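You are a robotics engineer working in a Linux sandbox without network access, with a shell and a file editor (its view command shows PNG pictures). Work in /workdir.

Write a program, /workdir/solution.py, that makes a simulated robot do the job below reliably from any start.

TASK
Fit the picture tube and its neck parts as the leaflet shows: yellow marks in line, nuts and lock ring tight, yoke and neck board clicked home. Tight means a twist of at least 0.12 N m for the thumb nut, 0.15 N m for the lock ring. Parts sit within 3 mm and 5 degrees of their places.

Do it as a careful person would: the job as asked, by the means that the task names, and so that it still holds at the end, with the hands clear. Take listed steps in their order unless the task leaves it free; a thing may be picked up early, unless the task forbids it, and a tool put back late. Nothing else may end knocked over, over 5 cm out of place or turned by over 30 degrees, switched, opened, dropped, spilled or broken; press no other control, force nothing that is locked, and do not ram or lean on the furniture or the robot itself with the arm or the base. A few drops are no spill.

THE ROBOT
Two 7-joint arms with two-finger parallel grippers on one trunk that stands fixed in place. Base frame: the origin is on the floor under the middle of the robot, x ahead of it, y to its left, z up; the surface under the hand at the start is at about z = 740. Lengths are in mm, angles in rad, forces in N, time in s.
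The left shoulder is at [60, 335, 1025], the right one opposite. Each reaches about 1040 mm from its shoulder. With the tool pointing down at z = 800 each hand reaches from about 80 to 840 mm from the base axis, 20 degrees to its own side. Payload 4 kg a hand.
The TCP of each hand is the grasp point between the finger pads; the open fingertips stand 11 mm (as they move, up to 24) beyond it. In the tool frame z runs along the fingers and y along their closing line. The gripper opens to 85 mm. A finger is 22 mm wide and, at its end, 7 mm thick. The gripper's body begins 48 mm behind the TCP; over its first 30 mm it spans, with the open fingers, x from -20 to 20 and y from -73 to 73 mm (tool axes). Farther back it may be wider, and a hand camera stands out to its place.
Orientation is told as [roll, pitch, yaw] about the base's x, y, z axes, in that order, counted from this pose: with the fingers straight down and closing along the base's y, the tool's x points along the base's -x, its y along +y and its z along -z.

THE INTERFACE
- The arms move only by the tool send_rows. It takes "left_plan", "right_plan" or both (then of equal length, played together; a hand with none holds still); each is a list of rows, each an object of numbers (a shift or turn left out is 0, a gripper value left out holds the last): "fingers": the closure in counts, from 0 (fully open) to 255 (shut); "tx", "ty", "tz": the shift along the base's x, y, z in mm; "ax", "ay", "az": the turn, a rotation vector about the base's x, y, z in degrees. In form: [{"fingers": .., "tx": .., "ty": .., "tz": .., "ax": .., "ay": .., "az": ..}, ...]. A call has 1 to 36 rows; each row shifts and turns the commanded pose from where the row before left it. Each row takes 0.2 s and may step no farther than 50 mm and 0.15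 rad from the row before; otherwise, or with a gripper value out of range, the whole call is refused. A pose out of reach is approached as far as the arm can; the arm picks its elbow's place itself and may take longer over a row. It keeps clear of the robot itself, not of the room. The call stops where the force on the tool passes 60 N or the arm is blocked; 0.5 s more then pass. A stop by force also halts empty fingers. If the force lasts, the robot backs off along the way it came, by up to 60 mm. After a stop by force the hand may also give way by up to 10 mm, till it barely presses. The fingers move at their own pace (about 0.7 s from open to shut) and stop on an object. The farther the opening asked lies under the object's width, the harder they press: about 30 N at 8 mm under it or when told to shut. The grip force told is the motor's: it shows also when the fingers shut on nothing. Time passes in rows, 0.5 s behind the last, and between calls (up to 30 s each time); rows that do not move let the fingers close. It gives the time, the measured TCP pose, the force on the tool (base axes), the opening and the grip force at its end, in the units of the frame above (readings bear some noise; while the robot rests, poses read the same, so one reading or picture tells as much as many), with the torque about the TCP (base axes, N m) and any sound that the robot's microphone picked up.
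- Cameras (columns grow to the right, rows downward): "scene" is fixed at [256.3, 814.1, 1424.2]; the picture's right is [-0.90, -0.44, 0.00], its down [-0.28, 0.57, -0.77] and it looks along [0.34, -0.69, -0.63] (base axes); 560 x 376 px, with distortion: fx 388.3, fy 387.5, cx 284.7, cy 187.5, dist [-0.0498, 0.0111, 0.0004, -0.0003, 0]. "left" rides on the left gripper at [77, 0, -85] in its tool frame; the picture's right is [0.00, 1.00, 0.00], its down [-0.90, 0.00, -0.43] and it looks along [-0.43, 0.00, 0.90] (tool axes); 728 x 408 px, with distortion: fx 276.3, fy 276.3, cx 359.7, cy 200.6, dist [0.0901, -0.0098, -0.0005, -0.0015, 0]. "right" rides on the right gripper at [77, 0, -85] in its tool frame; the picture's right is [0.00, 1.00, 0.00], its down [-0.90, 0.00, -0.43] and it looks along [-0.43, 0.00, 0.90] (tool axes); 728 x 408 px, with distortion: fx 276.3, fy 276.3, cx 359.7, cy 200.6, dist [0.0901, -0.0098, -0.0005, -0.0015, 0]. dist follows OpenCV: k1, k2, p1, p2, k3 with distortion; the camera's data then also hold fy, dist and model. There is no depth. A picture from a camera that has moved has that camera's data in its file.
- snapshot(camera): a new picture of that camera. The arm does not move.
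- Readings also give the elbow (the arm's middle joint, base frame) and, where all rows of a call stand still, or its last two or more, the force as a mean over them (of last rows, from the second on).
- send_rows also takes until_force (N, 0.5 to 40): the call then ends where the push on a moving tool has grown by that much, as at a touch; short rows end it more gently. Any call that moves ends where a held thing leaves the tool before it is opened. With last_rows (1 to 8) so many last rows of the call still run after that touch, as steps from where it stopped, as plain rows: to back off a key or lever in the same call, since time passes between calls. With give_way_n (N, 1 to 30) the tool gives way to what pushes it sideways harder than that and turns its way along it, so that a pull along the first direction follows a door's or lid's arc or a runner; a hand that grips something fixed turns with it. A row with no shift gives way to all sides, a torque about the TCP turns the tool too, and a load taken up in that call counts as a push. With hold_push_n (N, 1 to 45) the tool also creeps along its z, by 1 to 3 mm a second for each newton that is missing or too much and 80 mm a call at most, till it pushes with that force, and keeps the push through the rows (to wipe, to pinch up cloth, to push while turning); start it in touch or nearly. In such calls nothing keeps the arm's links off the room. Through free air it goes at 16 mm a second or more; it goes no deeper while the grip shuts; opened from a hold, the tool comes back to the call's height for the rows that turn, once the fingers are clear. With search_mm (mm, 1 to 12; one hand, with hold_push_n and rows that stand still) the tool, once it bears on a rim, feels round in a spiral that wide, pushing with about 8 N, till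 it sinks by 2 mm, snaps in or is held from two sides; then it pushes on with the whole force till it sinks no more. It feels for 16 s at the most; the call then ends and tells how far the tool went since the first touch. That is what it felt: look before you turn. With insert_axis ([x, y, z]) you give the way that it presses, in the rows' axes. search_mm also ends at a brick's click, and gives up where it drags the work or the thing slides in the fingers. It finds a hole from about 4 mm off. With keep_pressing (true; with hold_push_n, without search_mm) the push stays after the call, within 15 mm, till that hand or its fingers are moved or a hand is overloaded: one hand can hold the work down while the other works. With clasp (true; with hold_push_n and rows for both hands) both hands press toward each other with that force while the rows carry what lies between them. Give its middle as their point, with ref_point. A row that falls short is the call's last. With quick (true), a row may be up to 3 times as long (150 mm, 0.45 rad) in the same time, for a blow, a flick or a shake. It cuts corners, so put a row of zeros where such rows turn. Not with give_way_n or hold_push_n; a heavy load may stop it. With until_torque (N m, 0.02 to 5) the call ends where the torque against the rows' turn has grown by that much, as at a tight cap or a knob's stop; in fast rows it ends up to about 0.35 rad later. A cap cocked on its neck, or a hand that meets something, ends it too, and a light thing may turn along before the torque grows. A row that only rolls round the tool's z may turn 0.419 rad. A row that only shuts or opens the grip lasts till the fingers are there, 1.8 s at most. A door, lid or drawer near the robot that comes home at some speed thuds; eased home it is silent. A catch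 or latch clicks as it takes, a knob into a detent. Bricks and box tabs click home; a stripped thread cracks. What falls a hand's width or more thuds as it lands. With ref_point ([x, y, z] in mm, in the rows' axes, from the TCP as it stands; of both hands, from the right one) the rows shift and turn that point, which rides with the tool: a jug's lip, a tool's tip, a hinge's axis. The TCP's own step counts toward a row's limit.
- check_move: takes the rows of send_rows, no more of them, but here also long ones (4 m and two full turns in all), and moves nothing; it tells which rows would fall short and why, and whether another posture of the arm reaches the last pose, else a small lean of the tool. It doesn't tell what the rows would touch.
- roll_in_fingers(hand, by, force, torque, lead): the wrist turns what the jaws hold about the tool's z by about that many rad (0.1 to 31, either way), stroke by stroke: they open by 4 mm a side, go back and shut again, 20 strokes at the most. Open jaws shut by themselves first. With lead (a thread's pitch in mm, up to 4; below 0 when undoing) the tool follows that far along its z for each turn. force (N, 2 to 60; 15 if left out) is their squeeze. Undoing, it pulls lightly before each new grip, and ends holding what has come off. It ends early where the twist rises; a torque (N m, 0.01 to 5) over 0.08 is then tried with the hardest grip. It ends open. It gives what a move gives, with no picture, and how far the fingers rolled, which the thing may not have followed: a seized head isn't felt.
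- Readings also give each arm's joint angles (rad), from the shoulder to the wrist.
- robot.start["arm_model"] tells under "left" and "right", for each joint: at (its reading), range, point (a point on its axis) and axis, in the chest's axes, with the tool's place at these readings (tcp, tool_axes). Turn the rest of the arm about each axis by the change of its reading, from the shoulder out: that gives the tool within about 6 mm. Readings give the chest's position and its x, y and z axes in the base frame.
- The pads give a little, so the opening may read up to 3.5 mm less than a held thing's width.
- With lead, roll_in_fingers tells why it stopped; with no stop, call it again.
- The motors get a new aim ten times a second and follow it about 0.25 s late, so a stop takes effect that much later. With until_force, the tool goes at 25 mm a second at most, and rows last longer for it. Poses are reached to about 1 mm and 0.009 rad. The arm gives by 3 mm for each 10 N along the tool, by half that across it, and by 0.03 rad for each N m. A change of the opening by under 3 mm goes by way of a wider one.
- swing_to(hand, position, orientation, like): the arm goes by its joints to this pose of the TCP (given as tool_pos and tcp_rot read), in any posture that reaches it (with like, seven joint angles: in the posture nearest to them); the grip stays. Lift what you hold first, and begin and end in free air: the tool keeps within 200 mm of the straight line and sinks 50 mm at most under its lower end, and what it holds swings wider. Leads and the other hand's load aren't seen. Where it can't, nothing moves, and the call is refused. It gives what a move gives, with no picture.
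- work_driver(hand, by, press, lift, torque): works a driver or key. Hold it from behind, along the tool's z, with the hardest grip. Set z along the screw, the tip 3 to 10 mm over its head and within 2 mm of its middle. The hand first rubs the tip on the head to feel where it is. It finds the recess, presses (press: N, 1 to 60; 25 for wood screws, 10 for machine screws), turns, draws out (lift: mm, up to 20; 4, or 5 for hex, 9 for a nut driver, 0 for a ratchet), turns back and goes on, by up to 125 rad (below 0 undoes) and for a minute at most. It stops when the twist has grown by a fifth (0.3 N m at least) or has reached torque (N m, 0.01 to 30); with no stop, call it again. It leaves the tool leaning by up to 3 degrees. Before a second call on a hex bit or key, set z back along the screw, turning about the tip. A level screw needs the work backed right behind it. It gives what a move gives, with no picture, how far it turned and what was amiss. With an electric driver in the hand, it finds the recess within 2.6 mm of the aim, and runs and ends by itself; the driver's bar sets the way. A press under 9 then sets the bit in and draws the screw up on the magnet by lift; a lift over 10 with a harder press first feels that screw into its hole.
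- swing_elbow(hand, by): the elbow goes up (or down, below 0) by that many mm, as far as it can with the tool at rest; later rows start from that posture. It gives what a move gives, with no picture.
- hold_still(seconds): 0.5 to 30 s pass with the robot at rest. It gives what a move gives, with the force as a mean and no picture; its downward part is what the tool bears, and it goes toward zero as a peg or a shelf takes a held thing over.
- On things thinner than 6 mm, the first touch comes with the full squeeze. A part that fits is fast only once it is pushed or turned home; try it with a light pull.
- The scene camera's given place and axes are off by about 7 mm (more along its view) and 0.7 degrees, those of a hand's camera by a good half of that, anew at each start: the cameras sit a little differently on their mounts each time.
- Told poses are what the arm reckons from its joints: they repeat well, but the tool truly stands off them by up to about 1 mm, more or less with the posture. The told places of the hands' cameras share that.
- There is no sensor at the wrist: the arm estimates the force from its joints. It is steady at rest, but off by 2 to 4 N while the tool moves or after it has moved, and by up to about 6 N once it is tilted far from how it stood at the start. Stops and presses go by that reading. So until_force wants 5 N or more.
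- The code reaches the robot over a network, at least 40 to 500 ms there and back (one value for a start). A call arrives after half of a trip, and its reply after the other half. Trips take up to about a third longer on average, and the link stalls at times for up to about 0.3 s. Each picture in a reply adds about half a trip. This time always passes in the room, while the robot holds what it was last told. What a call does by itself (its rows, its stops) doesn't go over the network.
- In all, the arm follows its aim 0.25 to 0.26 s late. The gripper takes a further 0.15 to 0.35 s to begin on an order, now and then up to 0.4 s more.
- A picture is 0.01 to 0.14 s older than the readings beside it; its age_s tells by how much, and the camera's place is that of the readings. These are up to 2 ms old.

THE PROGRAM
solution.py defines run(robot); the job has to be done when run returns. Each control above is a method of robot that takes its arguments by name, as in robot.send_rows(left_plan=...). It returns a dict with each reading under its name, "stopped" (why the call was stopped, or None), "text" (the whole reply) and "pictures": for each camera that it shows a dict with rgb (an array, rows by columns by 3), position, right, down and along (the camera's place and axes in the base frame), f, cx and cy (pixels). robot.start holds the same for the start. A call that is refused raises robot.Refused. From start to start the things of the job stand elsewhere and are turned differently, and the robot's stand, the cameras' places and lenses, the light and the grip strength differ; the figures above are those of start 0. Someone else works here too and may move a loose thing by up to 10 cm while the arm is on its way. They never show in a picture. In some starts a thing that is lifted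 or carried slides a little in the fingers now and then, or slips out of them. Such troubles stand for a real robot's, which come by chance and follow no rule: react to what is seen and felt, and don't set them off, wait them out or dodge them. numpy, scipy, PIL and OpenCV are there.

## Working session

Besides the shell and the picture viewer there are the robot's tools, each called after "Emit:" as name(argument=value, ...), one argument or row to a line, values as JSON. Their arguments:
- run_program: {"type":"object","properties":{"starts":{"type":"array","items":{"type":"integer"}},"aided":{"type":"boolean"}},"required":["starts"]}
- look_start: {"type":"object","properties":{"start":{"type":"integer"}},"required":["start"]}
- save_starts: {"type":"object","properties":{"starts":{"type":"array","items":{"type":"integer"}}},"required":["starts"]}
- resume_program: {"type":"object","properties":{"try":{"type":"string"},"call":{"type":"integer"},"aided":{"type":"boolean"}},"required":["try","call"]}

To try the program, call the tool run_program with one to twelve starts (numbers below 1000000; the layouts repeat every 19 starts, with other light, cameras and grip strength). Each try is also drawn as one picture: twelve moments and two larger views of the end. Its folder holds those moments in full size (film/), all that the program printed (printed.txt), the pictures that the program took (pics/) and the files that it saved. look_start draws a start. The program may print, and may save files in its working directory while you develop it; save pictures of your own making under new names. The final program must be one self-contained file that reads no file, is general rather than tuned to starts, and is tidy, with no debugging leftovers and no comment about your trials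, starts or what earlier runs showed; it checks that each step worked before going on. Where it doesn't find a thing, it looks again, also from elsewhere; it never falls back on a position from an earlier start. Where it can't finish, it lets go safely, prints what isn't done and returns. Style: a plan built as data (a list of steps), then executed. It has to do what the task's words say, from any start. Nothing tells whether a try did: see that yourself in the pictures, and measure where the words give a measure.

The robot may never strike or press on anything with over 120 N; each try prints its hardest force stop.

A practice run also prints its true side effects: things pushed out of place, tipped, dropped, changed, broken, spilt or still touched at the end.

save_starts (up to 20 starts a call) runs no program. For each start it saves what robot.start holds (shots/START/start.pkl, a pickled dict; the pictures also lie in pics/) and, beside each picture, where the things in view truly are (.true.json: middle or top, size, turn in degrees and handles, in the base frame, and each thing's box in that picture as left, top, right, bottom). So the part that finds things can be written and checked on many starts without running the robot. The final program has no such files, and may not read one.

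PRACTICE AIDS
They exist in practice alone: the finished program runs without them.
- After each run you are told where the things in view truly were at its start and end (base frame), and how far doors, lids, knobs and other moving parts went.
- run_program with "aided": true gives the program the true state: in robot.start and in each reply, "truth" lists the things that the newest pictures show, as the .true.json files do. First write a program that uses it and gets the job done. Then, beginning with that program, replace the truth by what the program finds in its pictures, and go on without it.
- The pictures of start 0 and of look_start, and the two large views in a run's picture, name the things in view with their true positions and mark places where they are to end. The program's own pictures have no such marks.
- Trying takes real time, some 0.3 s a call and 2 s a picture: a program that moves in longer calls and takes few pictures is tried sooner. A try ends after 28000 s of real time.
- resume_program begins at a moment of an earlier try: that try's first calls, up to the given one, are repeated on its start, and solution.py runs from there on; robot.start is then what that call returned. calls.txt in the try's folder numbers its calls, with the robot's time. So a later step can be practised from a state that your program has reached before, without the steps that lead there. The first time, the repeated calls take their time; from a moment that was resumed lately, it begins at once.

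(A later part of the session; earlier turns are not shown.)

```bash
cd /workdir && ls -la . src dev exp && cat src/a_geometry.py src/b_models.py
```

```text
.:
total 64
drwxr-xr-x  9 agent agent  4096 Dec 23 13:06 .
drwxr-xr-x 22 root  root   4096 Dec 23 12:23 ..
drwxr-xr-x  2 agent agent  4096 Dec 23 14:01 dev
drwxr-xr-x  2 agent agent  4096 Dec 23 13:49 exp
drwxr-xr-x  2 agent agent  4096 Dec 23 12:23 pics
drwxr-xr-x 30 agent agent  4096 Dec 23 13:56 runs
drwxr-xr-x 21 agent agent  4096 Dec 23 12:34 shots
-rw-r--r--  1 agent agent 25168 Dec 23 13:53 solution.py
drwxr-xr-x  2 agent agent  4096 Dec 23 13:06 src
drwxr-xr-x  3 agent agent  4096 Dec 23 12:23 start0

dev:
total 24032
drwxr-xr-x 2 agent agent    4096 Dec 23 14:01 .
drwxr-xr-x 9 agent agent    4096 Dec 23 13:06 ..
-rw-r--r-- 1 agent agent    3855 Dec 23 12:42 base.py
-rw-r--r-- 1 agent agent     192 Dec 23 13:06 build.py
-rw-r--r-- 1 agent agent    1381 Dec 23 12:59 cal1.pkl
-rw-r--r-- 1 agent agent    2112 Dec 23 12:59 cal2.pkl
-rw-r--r-- 1 agent agent     655 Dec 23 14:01 data.py
-rw-r--r-- 1 agent agent    4571 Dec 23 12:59 dims.py
-rw-r--r-- 1 agent agent    1142 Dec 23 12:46 kin0.py
-rw-r--r-- 1 agent agent     277 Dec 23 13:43 last.sh
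-rw-r--r-- 1 agent agent 1465553 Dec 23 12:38 lf0.png
-rw-r--r-- 1 agent agent 1546323 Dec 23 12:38 lf1.png
-rw-r--r-- 1 agent agent 1526714 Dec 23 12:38 lf2.png
-rw-r--r-- 1 agent agent 1517268 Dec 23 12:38 lf3.png
-rw-r--r-- 1 agent agent 1554778 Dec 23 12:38 lf4.png
-rw-r--r-- 1 agent agent 1479836 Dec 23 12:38 lf5.png
-rw-r--r-- 1 agent agent 1348510 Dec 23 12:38 lf6.png
-rw-r--r-- 1 agent agent 1389036 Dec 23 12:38 lf7.png
-rw-r--r-- 1 agent agent 1408503 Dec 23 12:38 lf8.png
-rw-r--r-- 1 agent agent 1404031 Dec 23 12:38 lf9.png
-rw-r--r-- 1 agent agent    1428 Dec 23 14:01 lib.py
-rw-r--r-- 1 agent agent     820 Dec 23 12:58 m1.py
-rw-r--r-- 1 agent agent    1621 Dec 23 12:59 m2.py
-rw-r--r-- 1 agent agent    1162 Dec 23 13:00 m3.py
-rw-r--r-- 1 agent agent    2770 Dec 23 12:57 measure.py
-rw-r--r-- 1 agent agent    1369 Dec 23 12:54 mont.py
-rw-r--r-- 1 agent agent    6033 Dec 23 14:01 mounts.pkl
-rw-r--r-- 1 agent agent 3418170 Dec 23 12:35 sheet0.png
-rw-r--r-- 1 agent agent 2970388 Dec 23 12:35 sheet1.png
-rw-r--r-- 1 agent agent     899 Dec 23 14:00 t1.py
-rw-r--r-- 1 agent agent     977 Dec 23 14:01 t2.py
-rw-r--r-- 1 agent agent     782 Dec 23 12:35 tab.py
-rw-r--r-- 1 agent agent 1550021 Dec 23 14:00 v.png
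-rw-r--r-- 1 agent agent 1910230 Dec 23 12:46 v2.png

exp:
total 40
drwxr-xr-x 2 agent agent 4096 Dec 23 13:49 .
drwxr-xr-x 9 agent agent 4096 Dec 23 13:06 ..
-rw-r--r-- 1 agent agent 2281 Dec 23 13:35 common.py
-rw-r--r-- 1 agent agent 1004 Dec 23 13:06 e1.py
-rw-r--r-- 1 agent agent  908 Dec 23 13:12 e2.py
-rw-r--r-- 1 agent agent  241 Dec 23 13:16 e3.py
-rw-r--r-- 1 agent agent 1205 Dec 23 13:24 e4.py
-rw-r--r-- 1 agent agent 1681 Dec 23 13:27 e5.py
-rw-r--r-- 1 agent agent  849 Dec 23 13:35 e6.py
-rw-r--r-- 1 agent agent 1214 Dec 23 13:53 e7.py

src:
total 48
drwxr-xr-x 2 agent agent  4096 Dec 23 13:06 .
drwxr-xr-x 9 agent agent  4096 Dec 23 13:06 ..
-rw-r--r-- 1 agent agent  7952 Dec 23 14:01 a_geometry.py
-rw-r--r-- 1 agent agent  5710 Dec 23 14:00 b_models.py
-rw-r--r-- 1 agent agent 12641 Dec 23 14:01 c_vision.py
-rw-r--r-- 1 agent agent  4156 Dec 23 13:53 e_hand.py
"""Fits the picture tube and its neck parts into the television front, as the leaflet shows.

Every part has a small model of coloured convex solids. The hand cameras find a part by its colours and fit the
model's outline to the pictures; the same solids keep the hands clear. PLAN, at the end, lists the steps.
Lengths are in mm, angles in degrees, poses are 4 x 4 matrices in the base frame.
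"""
import functools
import itertools
from collections import namedtuple

import cv2
import numpy as np
from scipy.spatial.transform import Rotation

TABLE = 740.0
UP = np.array([0.0, 0.0, 1.0])


# ---------------------------------------------------------------------------------------------------- poses

def frame(position=(0, 0, 0), turn=(0, 0, 0)):
    """The pose with this position and this rotation vector."""
    pose = np.eye(4)
    pose[:3, :3] = Rotation.from_rotvec(turn, degrees=True).as_matrix()
    pose[:3, 3] = position
    return pose


def shift(x=0.0, y=0.0, z=0.0):
    return frame((x, y, z))


def spin(angle):
    return frame(turn=(0, 0, angle))


def inverse(pose):
    return np.linalg.inv(pose)


def place(pose, points):
    return np.asarray(points, float) @ pose[:3, :3].T + pose[:3, 3]


def turn_of(pose):
    return Rotation.from_matrix(pose[:3, :3]).as_rotvec(degrees=True)


def yaw_of(pose):
    """The turn about the vertical that is left once the pose's z is set upright."""
    return np.degrees(np.arctan2(pose[1, 0] - pose[0, 1], pose[0, 0] + pose[1, 1]))


def tilt_of(pose):
    return np.degrees(np.arccos(np.clip(pose[2, 2], -1, 1)))


def wrap(angle):
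    return (angle + 180.0) % 360.0 - 180.0


def bearing(vector):
    return np.degrees(np.arctan2(vector[1], vector[0]))


def unit(vectors):
    return vectors / (np.linalg.norm(vectors, axis=-1, keepdims=True) + 1e-12)


def apart(a, b):
    """The distance and the angle between two poses."""
    return np.linalg.norm(a[:3, 3] - b[:3, 3]), np.linalg.norm(turn_of(inverse(a) @ b))


# --------------------------------------------------------------------------------------------------- solids

def circle(radius, z, x=0.0, y=0.0):
    angles = np.linspace(0, 2 * np.pi, int(np.clip(radius * 2.5, 16, 40)), endpoint=False)
    return np.c_[x + radius * np.cos(angles), y + radius * np.sin(angles), np.full(len(angles), float(z))]


def oblong(half_x, half_y, corner, z):
    """A rectangle with round corners."""
    points = [(sx * (half_x - corner) + corner * np.cos(a), sy * (half_y - corner) + corner * np.sin(a), z)
              for k, (sx, sy) in enumerate(((1, 1), (-1, 1), (-1, -1), (1, -1)))
              for a in np.radians(90 * k + np.linspace(0, 90, 8))]
    return np.array(points)


class Solid:
    """A convex body between two level outlines, the upper over the lower; bore is a Solid cut out of it."""

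    def __init__(self, low, high, colour, bore=None, at=np.eye(4), traced=True):
        self.colour, self.bore, self.traced = colour, bore, traced
        low, high = place(at, low), place(at, high)
        after = np.roll(np.arange(len(low)), -1)
        sides = unit(np.cross(high[after] - low, high - low[after]))
        cap = np.tile(at[:3, 2], (len(low), 1))
        self.corners = np.r_[low, high]
        self.normals = np.r_[sides, -cap[:1], cap[:1]]
        self.offsets = (self.corners @ self.normals.T).max(axis=0)
        self.middle = self.corners.mean(axis=0)
        self.radius = np.linalg.norm(self.corners - self.middle, axis=1).max()
        self.edges = [(low, low[after], sides, -cap), (high, high[after], sides, cap),
                      (low[after], high[after], sides, sides[after])]
        if bore is not None:
            self.edges += [(start, end, -side, face) for start, end, side, face in bore.edges[:2]]

    def span(self, origin, rays, faces=slice(None)):
        """How far along each ray it enters and leaves."""
        slope = rays @ self.normals[faces].T
        reach = (self.offsets[faces] - self.normals[faces] @ origin) / np.where(abs(slope) < 1e-9, 1e-9, slope)
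        return np.where(slope <= -1e-9, reach, 0).max(axis=1), np.where(slope > -1e-9, reach, np.inf).min(axis=1)

    def hit(self, origin, rays):
        """How far along each unit ray it is met, or infinity."""
        depth = np.full(len(rays), np.inf)
        near = np.linalg.norm(np.cross(rays, self.middle - origin), axis=1) < self.radius
        if near.any():
            enter, leave = self.span(origin, rays[near])
            if self.bore is not None:
                first, last = self.bore.span(origin, rays[near], slice(-2))
                enter = np.where((first <= enter) & (enter < last), last, enter)
            depth[near] = np.where(enter < leave, enter, np.inf)
        return depth

    def filling(self, count):
        """Points spread through the solid."""
        low, high = np.split(self.corners, 2)
        around, up, out = (np.arange(1, count + 1)[:, None] * (0.8192, 0.6710, 0.5497) % 1).T
        index, part = np.divmod(around * len(low), 1)
        rim = [ring[index.astype(int)] * (1 - part[:, None]) + np.roll(ring, -1, 0)[index.astype(int)] * part[:, None]
               for ring in (low, high)]
        hollow = 0 if self.bore is None else self.bore.radius / self.radius
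        out = 0.95 * np.sqrt(hollow + (1 - hollow) * out)[:, None]
        low, high = (ring.mean(axis=0) + (edge - ring.mean(axis=0)) * out for ring, edge in zip((low, high), rim))
        return low + (high - low) * (0.05 + 0.9 * up[:, None])

    def distance(self, points):
        """A lower bound of each point's distance; below 0 inside."""
        return (points @ self.normals.T - self.offsets).max(axis=1)


def box(xs, ys, zs, colour, **more):
    outline = [(xs[0], ys[0]), (xs[1], ys[0]), (xs[1], ys[1]), (xs[0], ys[1])]
    return Solid(*[np.c_[outline, [z] * 4] for z in zs], colour, **more)


def drum(radius, zs, colour, top=None, bore=None, x=0.0, y=0.0, **more):
    low = circle(radius, zs[0], x, y)
    high = np.c_[(low[:, :2] - (x, y)) * (top or radius) / radius + (x, y), low[:, 2] * 0 + zs[1]]
    hole = drum(bore, zs, colour, x=x, y=y, **more) if bore else None
    return Solid(low, high, colour, hole, **more)


class Model:
    """A thing made of solids, with points along their edges, `pitch` apart."""

    def __init__(self, solids, pitch=1.5):
        self.solids = solids
        self.colours = np.array([solid.colour for solid in solids] + [""])
        self.corners = np.concatenate([solid.corners for solid in solids])
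        self.middle = (self.corners.min(axis=0) + self.corners.max(axis=0)) / 2
        self.radius = np.linalg.norm(self.corners - self.middle, axis=1).max()
        samples = []
        for index, solid in enumerate(solids):
            for start, end, face, other in (e for edges in solid.edges for e in zip(*edges) if solid.traced):
                count = max(1, int(np.linalg.norm(end - start) / pitch))
                samples += [np.r_[start + (end - start) * (k + 0.5) / count, unit(end - start), face, other, index]
                            for k in range(count)]
        samples = np.reshape(samples, (-1, 13))
        self.points, self.tangents, self.faces, self.others = np.split(samples[:, :12], 4, axis=1)
        self.owners = samples[:, 12].astype(int)
        self.targets = np.concatenate([solid.filling(max(12, 150 // len(solids))) for solid in solids])

    def cast(self, pose, origin, rays):
        """For each ray from origin: the index of the first solid it meets (or -1), and how far off."""
        origin, rays = place(inverse(pose), origin), rays @ pose[:3, :3]
        depths = np.array([solid.hit(origin, rays) for solid in self.solids])
        depth = depths.min(axis=0)
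        return np.where(np.isfinite(depth), depths.argmin(axis=0), -1), depth

    def distance(self, pose, points):
        points = place(inverse(pose), points)
        return np.min([solid.distance(points) for solid in self.solids], axis=0)


# ---------------------------------------------------------------------------------------------------- models

# Hue and its range, then the bounds of saturation and of brightness (the grey bench has 1).
COLOURS = {
    "red": (5, 12, (0.3, 2), (0.15, 9)),
    "copper": (18, 14, (0.45, 2), (0.15, 9)),
    "brown": (27, 14, (0.3, 2), (0.2, 9)),
    "brass": (42, 13, (0.35, 2), (0.15, 9)),
    "yellow": (53, 11, (0.45, 2), (0.6, 9)),
    "green": (130, 25, (0.35, 2), (0.3, 9)),
    "blue": (215, 25, (0.25, 2), (0.1, 9)),
    "purple": (282, 25, (0.3, 2), (0.3, 9)),
    "white": (0, 360, (-1, 0.27), (0.8, 9)),
    "metal": (0, 360, (-1, 0.25), (0.5, 9)),
    "glass": (0, 360, (-1, 0.3), (0.35, 1.5)),
    "black": (0, 360, (-1, 0.35), (-1, 0.68)),
    "hole": (0, 360, (-1, 2), (-1, 0.55)),
}
BENCH_LIKE = ("white", "metal", "glass")
STUDS = [(80, 64), (-80, -64), (80, -64), (-80, 64)]


def front_model():
    (back, ahead), side, wall, floor = (-100, 149.7), 81.85, 19.7, 3.9
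    solids = [box((122 - 17, 143), (-62, -16), (floor, 5.5), "brown", traced=False),
              drum(22, (floor, 13), "metal", top=13, x=122, y=28, traced=False),
              drum(12, (13, 21), "black", x=122, y=28, traced=False),
              box((-12, 12), (-side, -61.9), (floor, floor + 0.3), "yellow"),
              box((-12, 12), (-side - 0.3, -side + 2.8), (7.8, wall + 0.3), "yellow")]
    for xs, ys, top in (((back, ahead), (-side, 2.5 - side), wall), ((back, ahead), (side - 2.5, side), wall),
                        ((back, back + 2.5), (-side, side), wall), ((ahead - 2.5, ahead), (-side, side), wall),
                        ((back, ahead), (-side, -42.4), floor), ((back, ahead), (42.4, side), floor),
                        ((back, -55.25), (-side, side), floor), ((55.25, ahead), (-side, side), floor)):
        solids.append(box(xs, ys, (0, top), "red"))
    for x, y in STUDS:
        solids += [drum(7, (floor, 26.5), "red", x=x, y=y), drum(2.45, (26.5, 37.2), "metal", x=x, y=y),
                   drum(2.45, (37.2, 39.2), "metal", top=1.5, x=x, y=y)]
    return Model(solids, 3)


def tube_model():
    solids = [Solid(oblong(63.5, 50.7, 18.2, 0), oblong(64.5, 51.7, 18.2, 11.9), "glass", traced=False),
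              Solid(oblong(65.3, 52.5, 19, 11.9), oblong(65.3, 52.5, 19, 27.5), "metal"),
              Solid(oblong(64.5, 51.7, 18.2, 27.5), oblong(61.95, 49.4, 19.8, 37.8), "glass"),
              Solid(oblong(61.95, 49.4, 19.8, 37.8), oblong(50, 41.9, 26, 56), "black"),
              Solid(oblong(50, 41.9, 26, 56), oblong(26.05, 26.05, 26.04, 77.7), "black"),
              drum(26.04, (77.7, 103.1), "glass", top=11.8), drum(11, (103.1, 176), "clear", traced=False),
              drum(6, (176, 184), "clear", traced=False), drum(4.4, (184, 184.4), "white"),
              box((-12, 12), (-52.8, -51.7), (12.4, 27), "yellow"),
              box((-13, 13), (-8.04, 8.04), (-0.5, 0.2), "yellow", at=frame((0, -46.17, 47), (69.7, 0, 0)))]
    for x, y in STUDS:
        at = shift(x, y) @ spin(bearing((x, 1.128 * y)))
        solids += [drum(8.8, (21.1, 22.7), "metal", bore=3.75, at=at),
                   box((-32, -5), (-6.8, 6.8), (21.1, 22.7), "metal", at=at)]
    return Model(solids, 2.5)


def ring_model(colour):
    return Model([drum(21.04, (0, 4), colour, bore=14.6), box((19, 29.9), (-3.74, 3.74), (0, 4), colour)], 1.2)


FRONT, TUBE = front_model(), tube_model()
NUT = Model([drum(6.74, (0, 7.7), "brass"), drum(8.15, (7.7, 17.9), "brass"), drum(2.83, (-0.05, 17.95), "hole")], 1)
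YOKE = Model([drum(29.06, (0, 8.5), "white"), drum(28.4, (8.5, 24.9), "copper", top=22.7),
              drum(22.66, (24.9, 36.1), "black"), drum(14, (36.1, 73.6), "white", bore=11.6),
              box((-10.8, 10.8), (-28.9, -18), (20.3, 33.8), "yellow")])
LOCK = Model([drum(20.2, (0, 11.8), "black", bore=14.55)], 1.2)
BOARD = Model([drum(13, (0, 11.6), "white"), box((-25, 25), (-25, 25), (11.6, 13.2), "brown"),
               box((-8.85, 8.85), (-9.9, 11.9), (13.2, 27.7), "white"),
               box((-10.95, 10.95), (-24, -16.3), (13.2, 20.9), "yellow")])


def finger_tip(gap):
    """How far the fingertips stand beyond the TCP at this opening."""
    return 24.3 - 57.15 + np.sqrt(57.15 ** 2 - (gap / 2 - 6.2) ** 2)


def slab(outline, span, colour, at, **more):
    return Solid(*[np.c_[outline, [z] * len(outline)] for z in span], colour, at=at, **more)


@functools.lru_cache(maxsize=None)
def gripper(gap):
    """The fingers, their links, the gripper's body and the camera, in the tool frame."""
    half, tip = gap / 2 + 0.13, finger_tip(gap)
    elbow = np.array([55.4, -63.5]) + np.array([6.7, -23.8]) * (gap / 85) ** 0.9
    pad = [(-10.9, tip - 37.3), (10.9, tip - 37.3), (10.9, tip - 3), (8.9, tip), (-8.9, tip), (-10.9, tip - 3)]
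    inner = [(half + 2, tip - 37), (8, -72), (20, -82), (half + 17, tip - 46), (half + 12, tip - 37)]
    outer = [(half + 7, tip - 36), (half + 7, tip - 50), elbow + (-6, -6), elbow + (6, -4), (half + 32, tip - 47)]
    solids = []
    for side in (spin(0), spin(180)):
        across, along = side @ frame(turn=(90, 0, 0)), side @ spin(90) @ frame(turn=(90, 0, 0))
        solids += [slab(pad, (-half - 1.65, -half), "black", across), slab(pad, (-half - 6.75, -half - 1.65), "metal", across),
                   slab([(half + 6.75, tip - 5), (half + 6.75, tip - 40), (half + 16, tip - 40), (half + 11, tip - 5)],
                        (-7.5, 7.5), "black", along, traced=False),
                   slab(inner, (-19.5, 19.5), "black", along, traced=False),
                   slab(outer, (-13.5, 13.5), "black", along, traced=False)]
    return Model(solids + [box((-20, 20), (-38, 38), (-100, -48), "black", traced=False)], 1)
```

```bash
cd /workdir && cat src/c_vision.py src/e_hand.py
```

```text
# ----------------------------------------------------------------------------------------------------- sight

MOUNT = np.array([[0, -0.9026, -0.4305, 77], [1, 0, 0, 0], [0, -0.4305, 0.9026, -85], [0, 0, 0, 1]])


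def likeness(colour, rgb):
    """From 0 to 1: how well each white-balanced pixel (grey bench = 1) agrees with a named colour."""
    if colour not in COLOURS or not rgb.size:
        return np.ones(rgb.shape[:-1], np.float32)
    hsv = cv2.cvtColor(rgb.reshape(-1, 1, 3), cv2.COLOR_RGB2HSV).reshape(rgb.shape)
    hue, hue_range, (pale, deep), (dark, bright) = COLOURS[colour]
    margins = [(hue_range - abs(wrap(hsv[..., 0] - hue))) / 5, (hsv[..., 1] - pale) / 0.1, (deep - hsv[..., 1]) / 0.1,
               (hsv[..., 2] - dark) / 0.15, (bright - hsv[..., 2]) / 0.15]
    return np.clip(0.5 + np.min(margins, axis=0), 0, 1)


class Eye:
    """A hand's camera: where it truly sits on the tool, and how it shows the grey bench."""

    def __init__(self):
        self.mount = MOUNT.copy()
        self.grey = np.full(3, 150, np.float32)

    def balance(self, views):
        bench = np.array(list(itertools.product(range(450, 750, 6), range(-260, 260, 6), [TABLE])), float)
        spots = [(view, view.project(bench)) for view in views]
        pixels = np.concatenate([view.sample(at[view.shows(at)][None])[0] for view, at in spots]) * self.grey + 1
        pixels = pixels[(pixels[:, 1] > 70) & (pixels.max(axis=1) < 240)]
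        chroma = np.log(pixels[:, ::2] / pixels[:, 1:2])
        cast = np.zeros(2)
        for width in (0.25, 0.15, 0.1, 0.06):
            off = np.linalg.norm(chroma - cast, axis=1)
            grey = off <= max(width, np.percentile(off, 5))
            cast = np.median(chroma[grey], axis=0)
        self.grey = (np.median(pixels[grey, 1]) * np.exp([cast[0], 0, cast[1]])).astype(np.float32)


class View:
    """One picture of a hand's camera, with the pose and the opening of that hand."""

    def __init__(self, eye, picture, gap):
        self.eye, self.gap = eye, gap
        self.image = picture["rgb"].astype(np.float32)
        told = np.eye(4)
        told[:3] = np.c_[picture["right"], picture["down"], picture["along"], picture["position"]]
        self.tool = told @ inverse(MOUNT)
        self.tool[:3, :3] = Rotation.from_matrix(self.tool[:3, :3]).as_matrix()
        self.lens = np.array([[picture["f"], 0, picture["cx"]], [0, picture.get("fy", picture["f"]), picture["cy"]],
                              [0, 0, 1]])
        self.dist = np.array(picture.get("dist", np.zeros(5)), float)

    @property
    def camera(self):
        return self.tool @ self.eye.mount

    def project(self, points):
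        local = place(inverse(self.camera), points)
        x, y = (np.clip(local[..., k] / np.maximum(local[..., 2], 1), -1.8, 1.8) for k in (0, 1))
        k1, k2, p1, p2, k3 = self.dist
        r = np.minimum(x * x + y * y, 3.0)
        gain = 1 + r * (k1 + r * (k2 + r * k3))
        bent = np.stack([x * gain + 2 * p1 * x * y + p2 * (r + 2 * x * x),
                         y * gain + 2 * p2 * x * y + p1 * (r + 2 * y * y)], axis=-1)
        return bent * np.diag(self.lens)[:2] + self.lens[:2, 2]

    def rays(self, pixels):
        flat = cv2.undistortPointsIter(np.reshape(pixels, (-1, 1, 2)).astype(float), self.lens, self.dist, None, None,
                                       (cv2.TERM_CRITERIA_COUNT, 12, 0)).reshape(-1, 2)
        return unit(np.c_[flat, np.ones(len(flat))] @ self.camera[:3, :3].T)

    def inside(self, pixels, margin=3):
        return np.all((pixels > margin) & (pixels < np.array(self.image.shape[1::-1]) - 1 - margin), axis=-1)

    def clear_of_hand(self):
        pixels = np.dstack(np.meshgrid(*[np.arange(4, size + 8, 8) for size in self.image.shape[1::-1]]))
        met, _ = gripper(round(self.gap)).cast(self.tool, self.camera[:3, 3], self.rays(pixels))
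        return cv2.erode((met < 0).reshape(pixels.shape[:2]).astype(np.uint8), np.ones((3, 3))) > 0

    def shows(self, pixels):
        """Which pixels lie in the picture and clear of the hand."""
        inside = self.inside(pixels)
        cell = np.where(inside[..., None], pixels // 8, 0).astype(int)
        return inside & self.clear_of_hand[cell[..., 1], cell[..., 0]]

    def sample(self, pixels):
        """The white-balanced colours at a table of pixels."""
        if not pixels.size:
            return np.zeros((*pixels.shape[:2], 3), np.float32)
        return cv2.remap(self.image, pixels.astype(np.float32), None, cv2.INTER_LINEAR, None,
                         cv2.BORDER_REPLICATE) / self.eye.grey

    def hidden(self, points, others=(), by_hand=True):
        """Which points lie behind this view's own hand, or behind the other (model, pose) pairs."""
        origin = self.camera[:3, 3]
        rays, depth = unit(points - origin), np.linalg.norm(points - origin, axis=1)
        screens = list(others) + [(gripper(round(self.gap)), self.tool)] * by_hand
        return np.any([model.cast(pose, origin, rays)[1] < depth - 1 for model, pose in screens]
                      + [np.zeros(len(points), bool)], axis=0)


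Outline = namedtuple("Outline", "view index points normals inner outer")


def outline(view, model, pose, others=(), by_hand=True, most=300, clear=1.8):
    """The model's edge points that show in the view with one colour inside and another outside."""
    origin = view.camera[:3, 3]
    sight = place(inverse(pose), origin) - model.points
    index = np.flatnonzero(((sight * model.faces).sum(axis=1) > 0) != ((sight * model.others).sum(axis=1) > 0))
    points = place(pose, model.points[index])
    keep = view.inside(view.project(points))
    index, points = index[keep], points[keep]
    across = unit(np.cross(points - origin, model.tangents[index] @ pose[:3, :3].T))
    depth = np.linalg.norm(points - origin, axis=1)
    step = across * depth[:, None] / view.lens[0, 0]
    met, far = model.cast(pose, origin, unit(np.concatenate([points + k * step for k in (-0.4, 0.4, -clear, clear)]) - origin))
    met, far = met.reshape(4, -1), far.reshape(4, -1)
    colours = model.colours[met]
    flip = met[1] == model.owners[index]
    keep = ((met[0] == model.owners[index]) != flip) & (colours[0] != colours[1]) & (far[:2].min(axis=0) > depth - 8)
    keep &= (colours[0] == colours[2]) & (colours[1] == colours[3])
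    keep[keep] &= ~(view.hidden(points[keep] + 2 * step[keep], others, by_hand)
                    | view.hidden(points[keep] - 2 * step[keep], others, by_hand))
    keep = np.flatnonzero(keep)[::1 + keep.sum() // most]
    index, points, flip, step = index[keep], points[keep], flip[keep], step[keep]
    pixels = view.project(points)
    along = unit(view.project(points + model.tangents[index] @ pose[:3, :3].T * 0.1) - pixels)
    normals = along[:, ::-1] * (1, -1)
    outward = ((view.project(points + step) - pixels) * normals).sum(axis=1) * np.where(flip, -1, 1)
    return Outline(view, index, points, normals * np.sign(outward)[:, None],
                   np.where(flip, colours[1, keep], colours[0, keep]), np.where(flip, colours[0, keep], colours[1, keep]))


def trace(line, reach):
    """Looks up to `reach` pixels across each outline point for its edge: the pixels found, and weights (0: none)."""
    pixels = line.view.project(line.points)
    if not len(pixels):
        return pixels, np.zeros(0)
    steps = np.arange(-reach - 2.5, reach + 2.6, 0.5)
    across = pixels[:, None] + steps[:, None] * line.normals[:, None]
    along = line.normals[:, None, ::-1] * (1, -1)
    profile = sum(line.view.sample(across + k * along) for k in (-0.8, 0, 0.8)) / 3
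    slope = np.linalg.norm(profile[:, 2:] - profile[:, :-2], axis=2)
    before, here, after = slope[:, 2:-4], slope[:, 3:-3], slope[:, 4:-2]
    inner, outer = profile[:, :-8], profile[:, 8:]
    contrast = np.linalg.norm(outer - inner, axis=2) / (0.3 + np.maximum(inner, outer).max(axis=2))
    agrees = np.ones(here.shape)
    for colour in np.unique(np.r_[line.inner, line.outer]):
        for side, pixels_there in ((line.inner, inner), (line.outer, outer)):
            if (side == colour).any():
                agrees[side == colour] *= 0.1 + 0.9 * likeness(colour, pixels_there[side == colour])
        bare = (line.inner == colour) & (line.outer == "")
        if bare.any() and colour in COLOURS and colour not in BENCH_LIKE:
            agrees[bare] *= 1 - 0.8 * likeness(colour, outer[bare])
    strength = agrees * np.clip(contrast / 0.3, 0, 1) * (here >= before) * (here > after) * (here > 0.03)
    best = np.argmax(strength * np.sqrt(here) * np.exp(-(steps[4:-4] / (reach + 1)) ** 2), axis=1)
    before, here, after, strength = (a[np.arange(len(best)), best] for a in (before, here, after, strength))
    offset = steps[4:-4][best] + 0.25 * np.clip((after - before) / (2 * here - after - before + 1e-9), -1, 1)
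    return pixels + offset[:, None] * line.normals, np.where(strength > 0.15, strength, 0)


def sensitivity(line, points, about):
    """How far each point moves along its normal in the picture, for shifts and turns in the frame `about`."""
    pixels = line.view.project(points)
    pull = np.stack([((line.view.project(points + 0.1 * axis) - pixels) * line.normals).sum(axis=1) * 10
                     for axis in about[:3, :3].T], axis=1)
    return np.c_[pull, np.radians(np.cross(place(inverse(about), points), pull))]


def misses(line, reach):
    """How far each traced edge lies from its outline point, in pixels, and its weight."""
    found, weight = trace(line, reach)
    miss = ((found - line.view.project(line.points)) * line.normals).sum(axis=1)
    return miss, weight * np.clip(1 - (miss / (0.8 * reach + 0.4)) ** 2, 0, 1) ** 2


def nudged(pose, about, step):
    """The pose after a step (shift and turn) in the frame `about`."""
    return about @ frame(step[:3], step[3:]) @ inverse(about) @ pose


Sighting = namedtuple("Sighting", "pose edges count spread")


def fit(model, pose, views, slack, others=(), reaches=(6, 4, 3, 2, 2), guess=None):
    """Fits the model's outline to the views.

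    slack is how far the pose may plausibly be from the guess: along x, y, z and about them, at the model's origin.
    Returns the pose, the share and the number of outline points that lie on an edge, and the pose's spread.
    """
    guess = pose if guess is None else guess
    stiffness = 1 / np.square(np.asarray(slack, float))
    for reach in reaches:
        about = shift(*pose[:3, 3])
        lines = [outline(view, model, pose, others, clear=1.8 if reach < 4 else 0.4) for view in views]
        normal = np.diag(stiffness)
        pull = stiffness * np.r_[guess[:3, 3] - pose[:3, 3], turn_of(guess @ inverse(pose))]
        on_edge = []
        for line in lines:
            miss, weight = misses(line, reach)
            slopes = sensitivity(line, line.points, about)
            on_edge += list((weight > 0) & (abs(miss) < 1.2))
            normal = normal + slopes.T @ (slopes * weight[:, None])
            pull = pull + slopes.T @ (weight * miss)
        pose = nudged(pose, about, np.linalg.solve(normal, pull))
    return Sighting(pose, np.sum(on_edge) / max(len(on_edge), 1), len(on_edge), np.sqrt(np.diag(np.linalg.inv(normal))))


def calibrate(eye, views, front, others):
    """Finds the camera's true place on the tool from its own fingers and from the front, seen from several sides."""
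    stiffness = 1 / np.square([3, 3, 3, 0.5, 0.5, 0.5, 10, 10, 0.5, 0.1, 0.1, 3, 0.05, 0.05, 0.15, 0.05, 0.05, 0.05])
    fingers, total = np.eye(4), np.zeros(18)
    for reach in (16, 12, 8, 6, 4, 3, 2, 2):
        normal, pull = np.diag(stiffness), -stiffness * total
        for view in views:
            hand = view.tool @ fingers
            for column, about, line in ((6, front, outline(view, FRONT, front, others)),
                                        (12, hand, outline(view, gripper(round(view.gap, 1)), hand, by_hand=False))):
                miss, weight = misses(line, reach if column == 12 else min(reach, 6))
                slopes = np.zeros((len(miss), 18))
                slopes[:, :6] = -sensitivity(line, line.points, view.camera)
                slopes[:, column:column + 6] = sensitivity(line, line.points, about)
                normal += slopes.T @ (slopes * weight[:, None]) / 4
                pull += slopes.T @ (weight * miss) / 4
        step = np.linalg.solve(normal, pull)
        total += step
        eye.mount, front, fingers = (pose @ frame(part[:3], part[3:])
                                     for pose, part in zip((eye.mount, front, fingers), step.reshape(3, 6)))
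    return front, fingers


# ------------------------------------------------------------------------------------------------------ hands

DOWN = frame(turn=(0, 180, 0))


def tool_pose(position, yaw, lean=(0, 0)):
    """Fingers down, turned by yaw, then leant by a level rotation vector."""
    return frame(position, (*lean, 0)) @ spin(yaw) @ DOWN


def lean_of(pose):
    """The level rotation vector that takes the vertical to the pose's z."""
    return unit(np.cross(UP, pose[:3, 2]))[:2] * tilt_of(pose)


class Hand:
    """One arm with its gripper and camera."""

    def __init__(self, robot, side):
        self.robot, self.side = robot, side
        arm = robot.start["arm_model"][side]
        self.shoulder = np.add(arm["point"][1], robot.start["chest position"])
        self.sense = np.sign(np.dot(arm["axis"][6], arm["tool_axes"][2]))
        self.eye = Eye(robot.start["pictures"][side])
        self.note(robot.start)
        self.aim = self.pose

    def note(self, reply):
        self.reply = reply
        self.pose = frame(reply[self.side + "_tool_pos"])
        self.pose[:3, :3] = Rotation.from_euler("xyz", reply[self.side + "_tcp_rot"]).as_matrix() @ DOWN[:3, :3]
        self.gap = reply[self.side + "_finger_gap"]
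        self.force = np.array(reply.get(self.side + "_mean force", reply[self.side + "_force"]))
        self.joints = np.array(reply[self.side + "_joint angles"])

    def call(self, control, **arguments):
        self.note(getattr(self.robot, control)(**arguments))
        self.aim = self.pose
        return self.reply

    def wrist(self, pose):
        return place(pose, (0, 0, -310)) - self.shoulder

    def heading(self, pose):
        """The tool's yaw against the arm's direction, 0 to 360; the wrist can't turn through 0."""
        return (yaw_of(pose @ DOWN) - bearing(self.wrist(pose))) % 360

    def way(self, goals, step, turn):
        """Poses from the aim through the goals, at most step and turn apart, without winding the wrist past its end."""
        poses = [self.aim]
        wound = 180 - self.sense * np.degrees(self.joints[6])
        heading = wound + wrap(self.heading(self.aim) - wound)
        for goal in goals:
            start = poses[-1]
            change = wrap(self.heading(goal) - heading)
            if abs(change) > 30:
                change = self.heading(goal) - heading
            twist = change + wrap(bearing(self.wrist(goal)) - bearing(self.wrist(start)))
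            first = np.r_[start[:3, 3], yaw_of(start @ DOWN), lean_of(start @ DOWN)]
            last = np.r_[goal[:3, 3], first[3] + twist, lean_of(goal @ DOWN)]
            count = max(np.linalg.norm((last - first)[:3]) / step, np.linalg.norm((last - first)[3:]) / turn, 0.5)
            poses += [tool_pose(at[:3], at[3], at[4:]) for at in np.linspace(first, last, int(np.ceil(count)) + 1)[1:]]
            heading += change
        return poses

    @staticmethod
    def rows(poses, **more):
        names = ("tx", "ty", "tz", "ax", "ay", "az")
        return [dict(zip(names, np.r_[b[:3, 3] - a[:3, 3], turn_of(b @ inverse(a))].tolist()), **more)
                for a, b in zip(poses, poses[1:])]

    def move(self, *goals, step=45, turn=8, fingers=None, **options):
        rows = self.rows(self.way(goals, step, turn), **({} if fingers is None else {"fingers": fingers}))
        for first in range(0, len(rows), 36):
            if self.call("send_rows", **{self.side + "_plan": rows[first:first + 36]}, **options)["stopped"]:
                return False
        if "out of reach" in self.reply["text"]:
            return False
        if "hold_push_n" not in options:
            self.aim = goals[-1]
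        return True

    def swing(self, goal):
        """Goes to a pose in free air by the joints, into the plain posture with the elbow up."""
        like = [-self.sense * np.radians(bearing(self.wrist(goal))), 0.5, 0, 1.2, 0, 1.5,
                self.sense * np.radians(180 - self.heading(goal))]
        self.call("swing_to", hand=self.side, position=goal[:3, 3].tolist(), like=np.array(like).tolist(),
                  orientation=Rotation.from_matrix((goal @ DOWN)[:3, :3]).as_euler("xyz").tolist())
```

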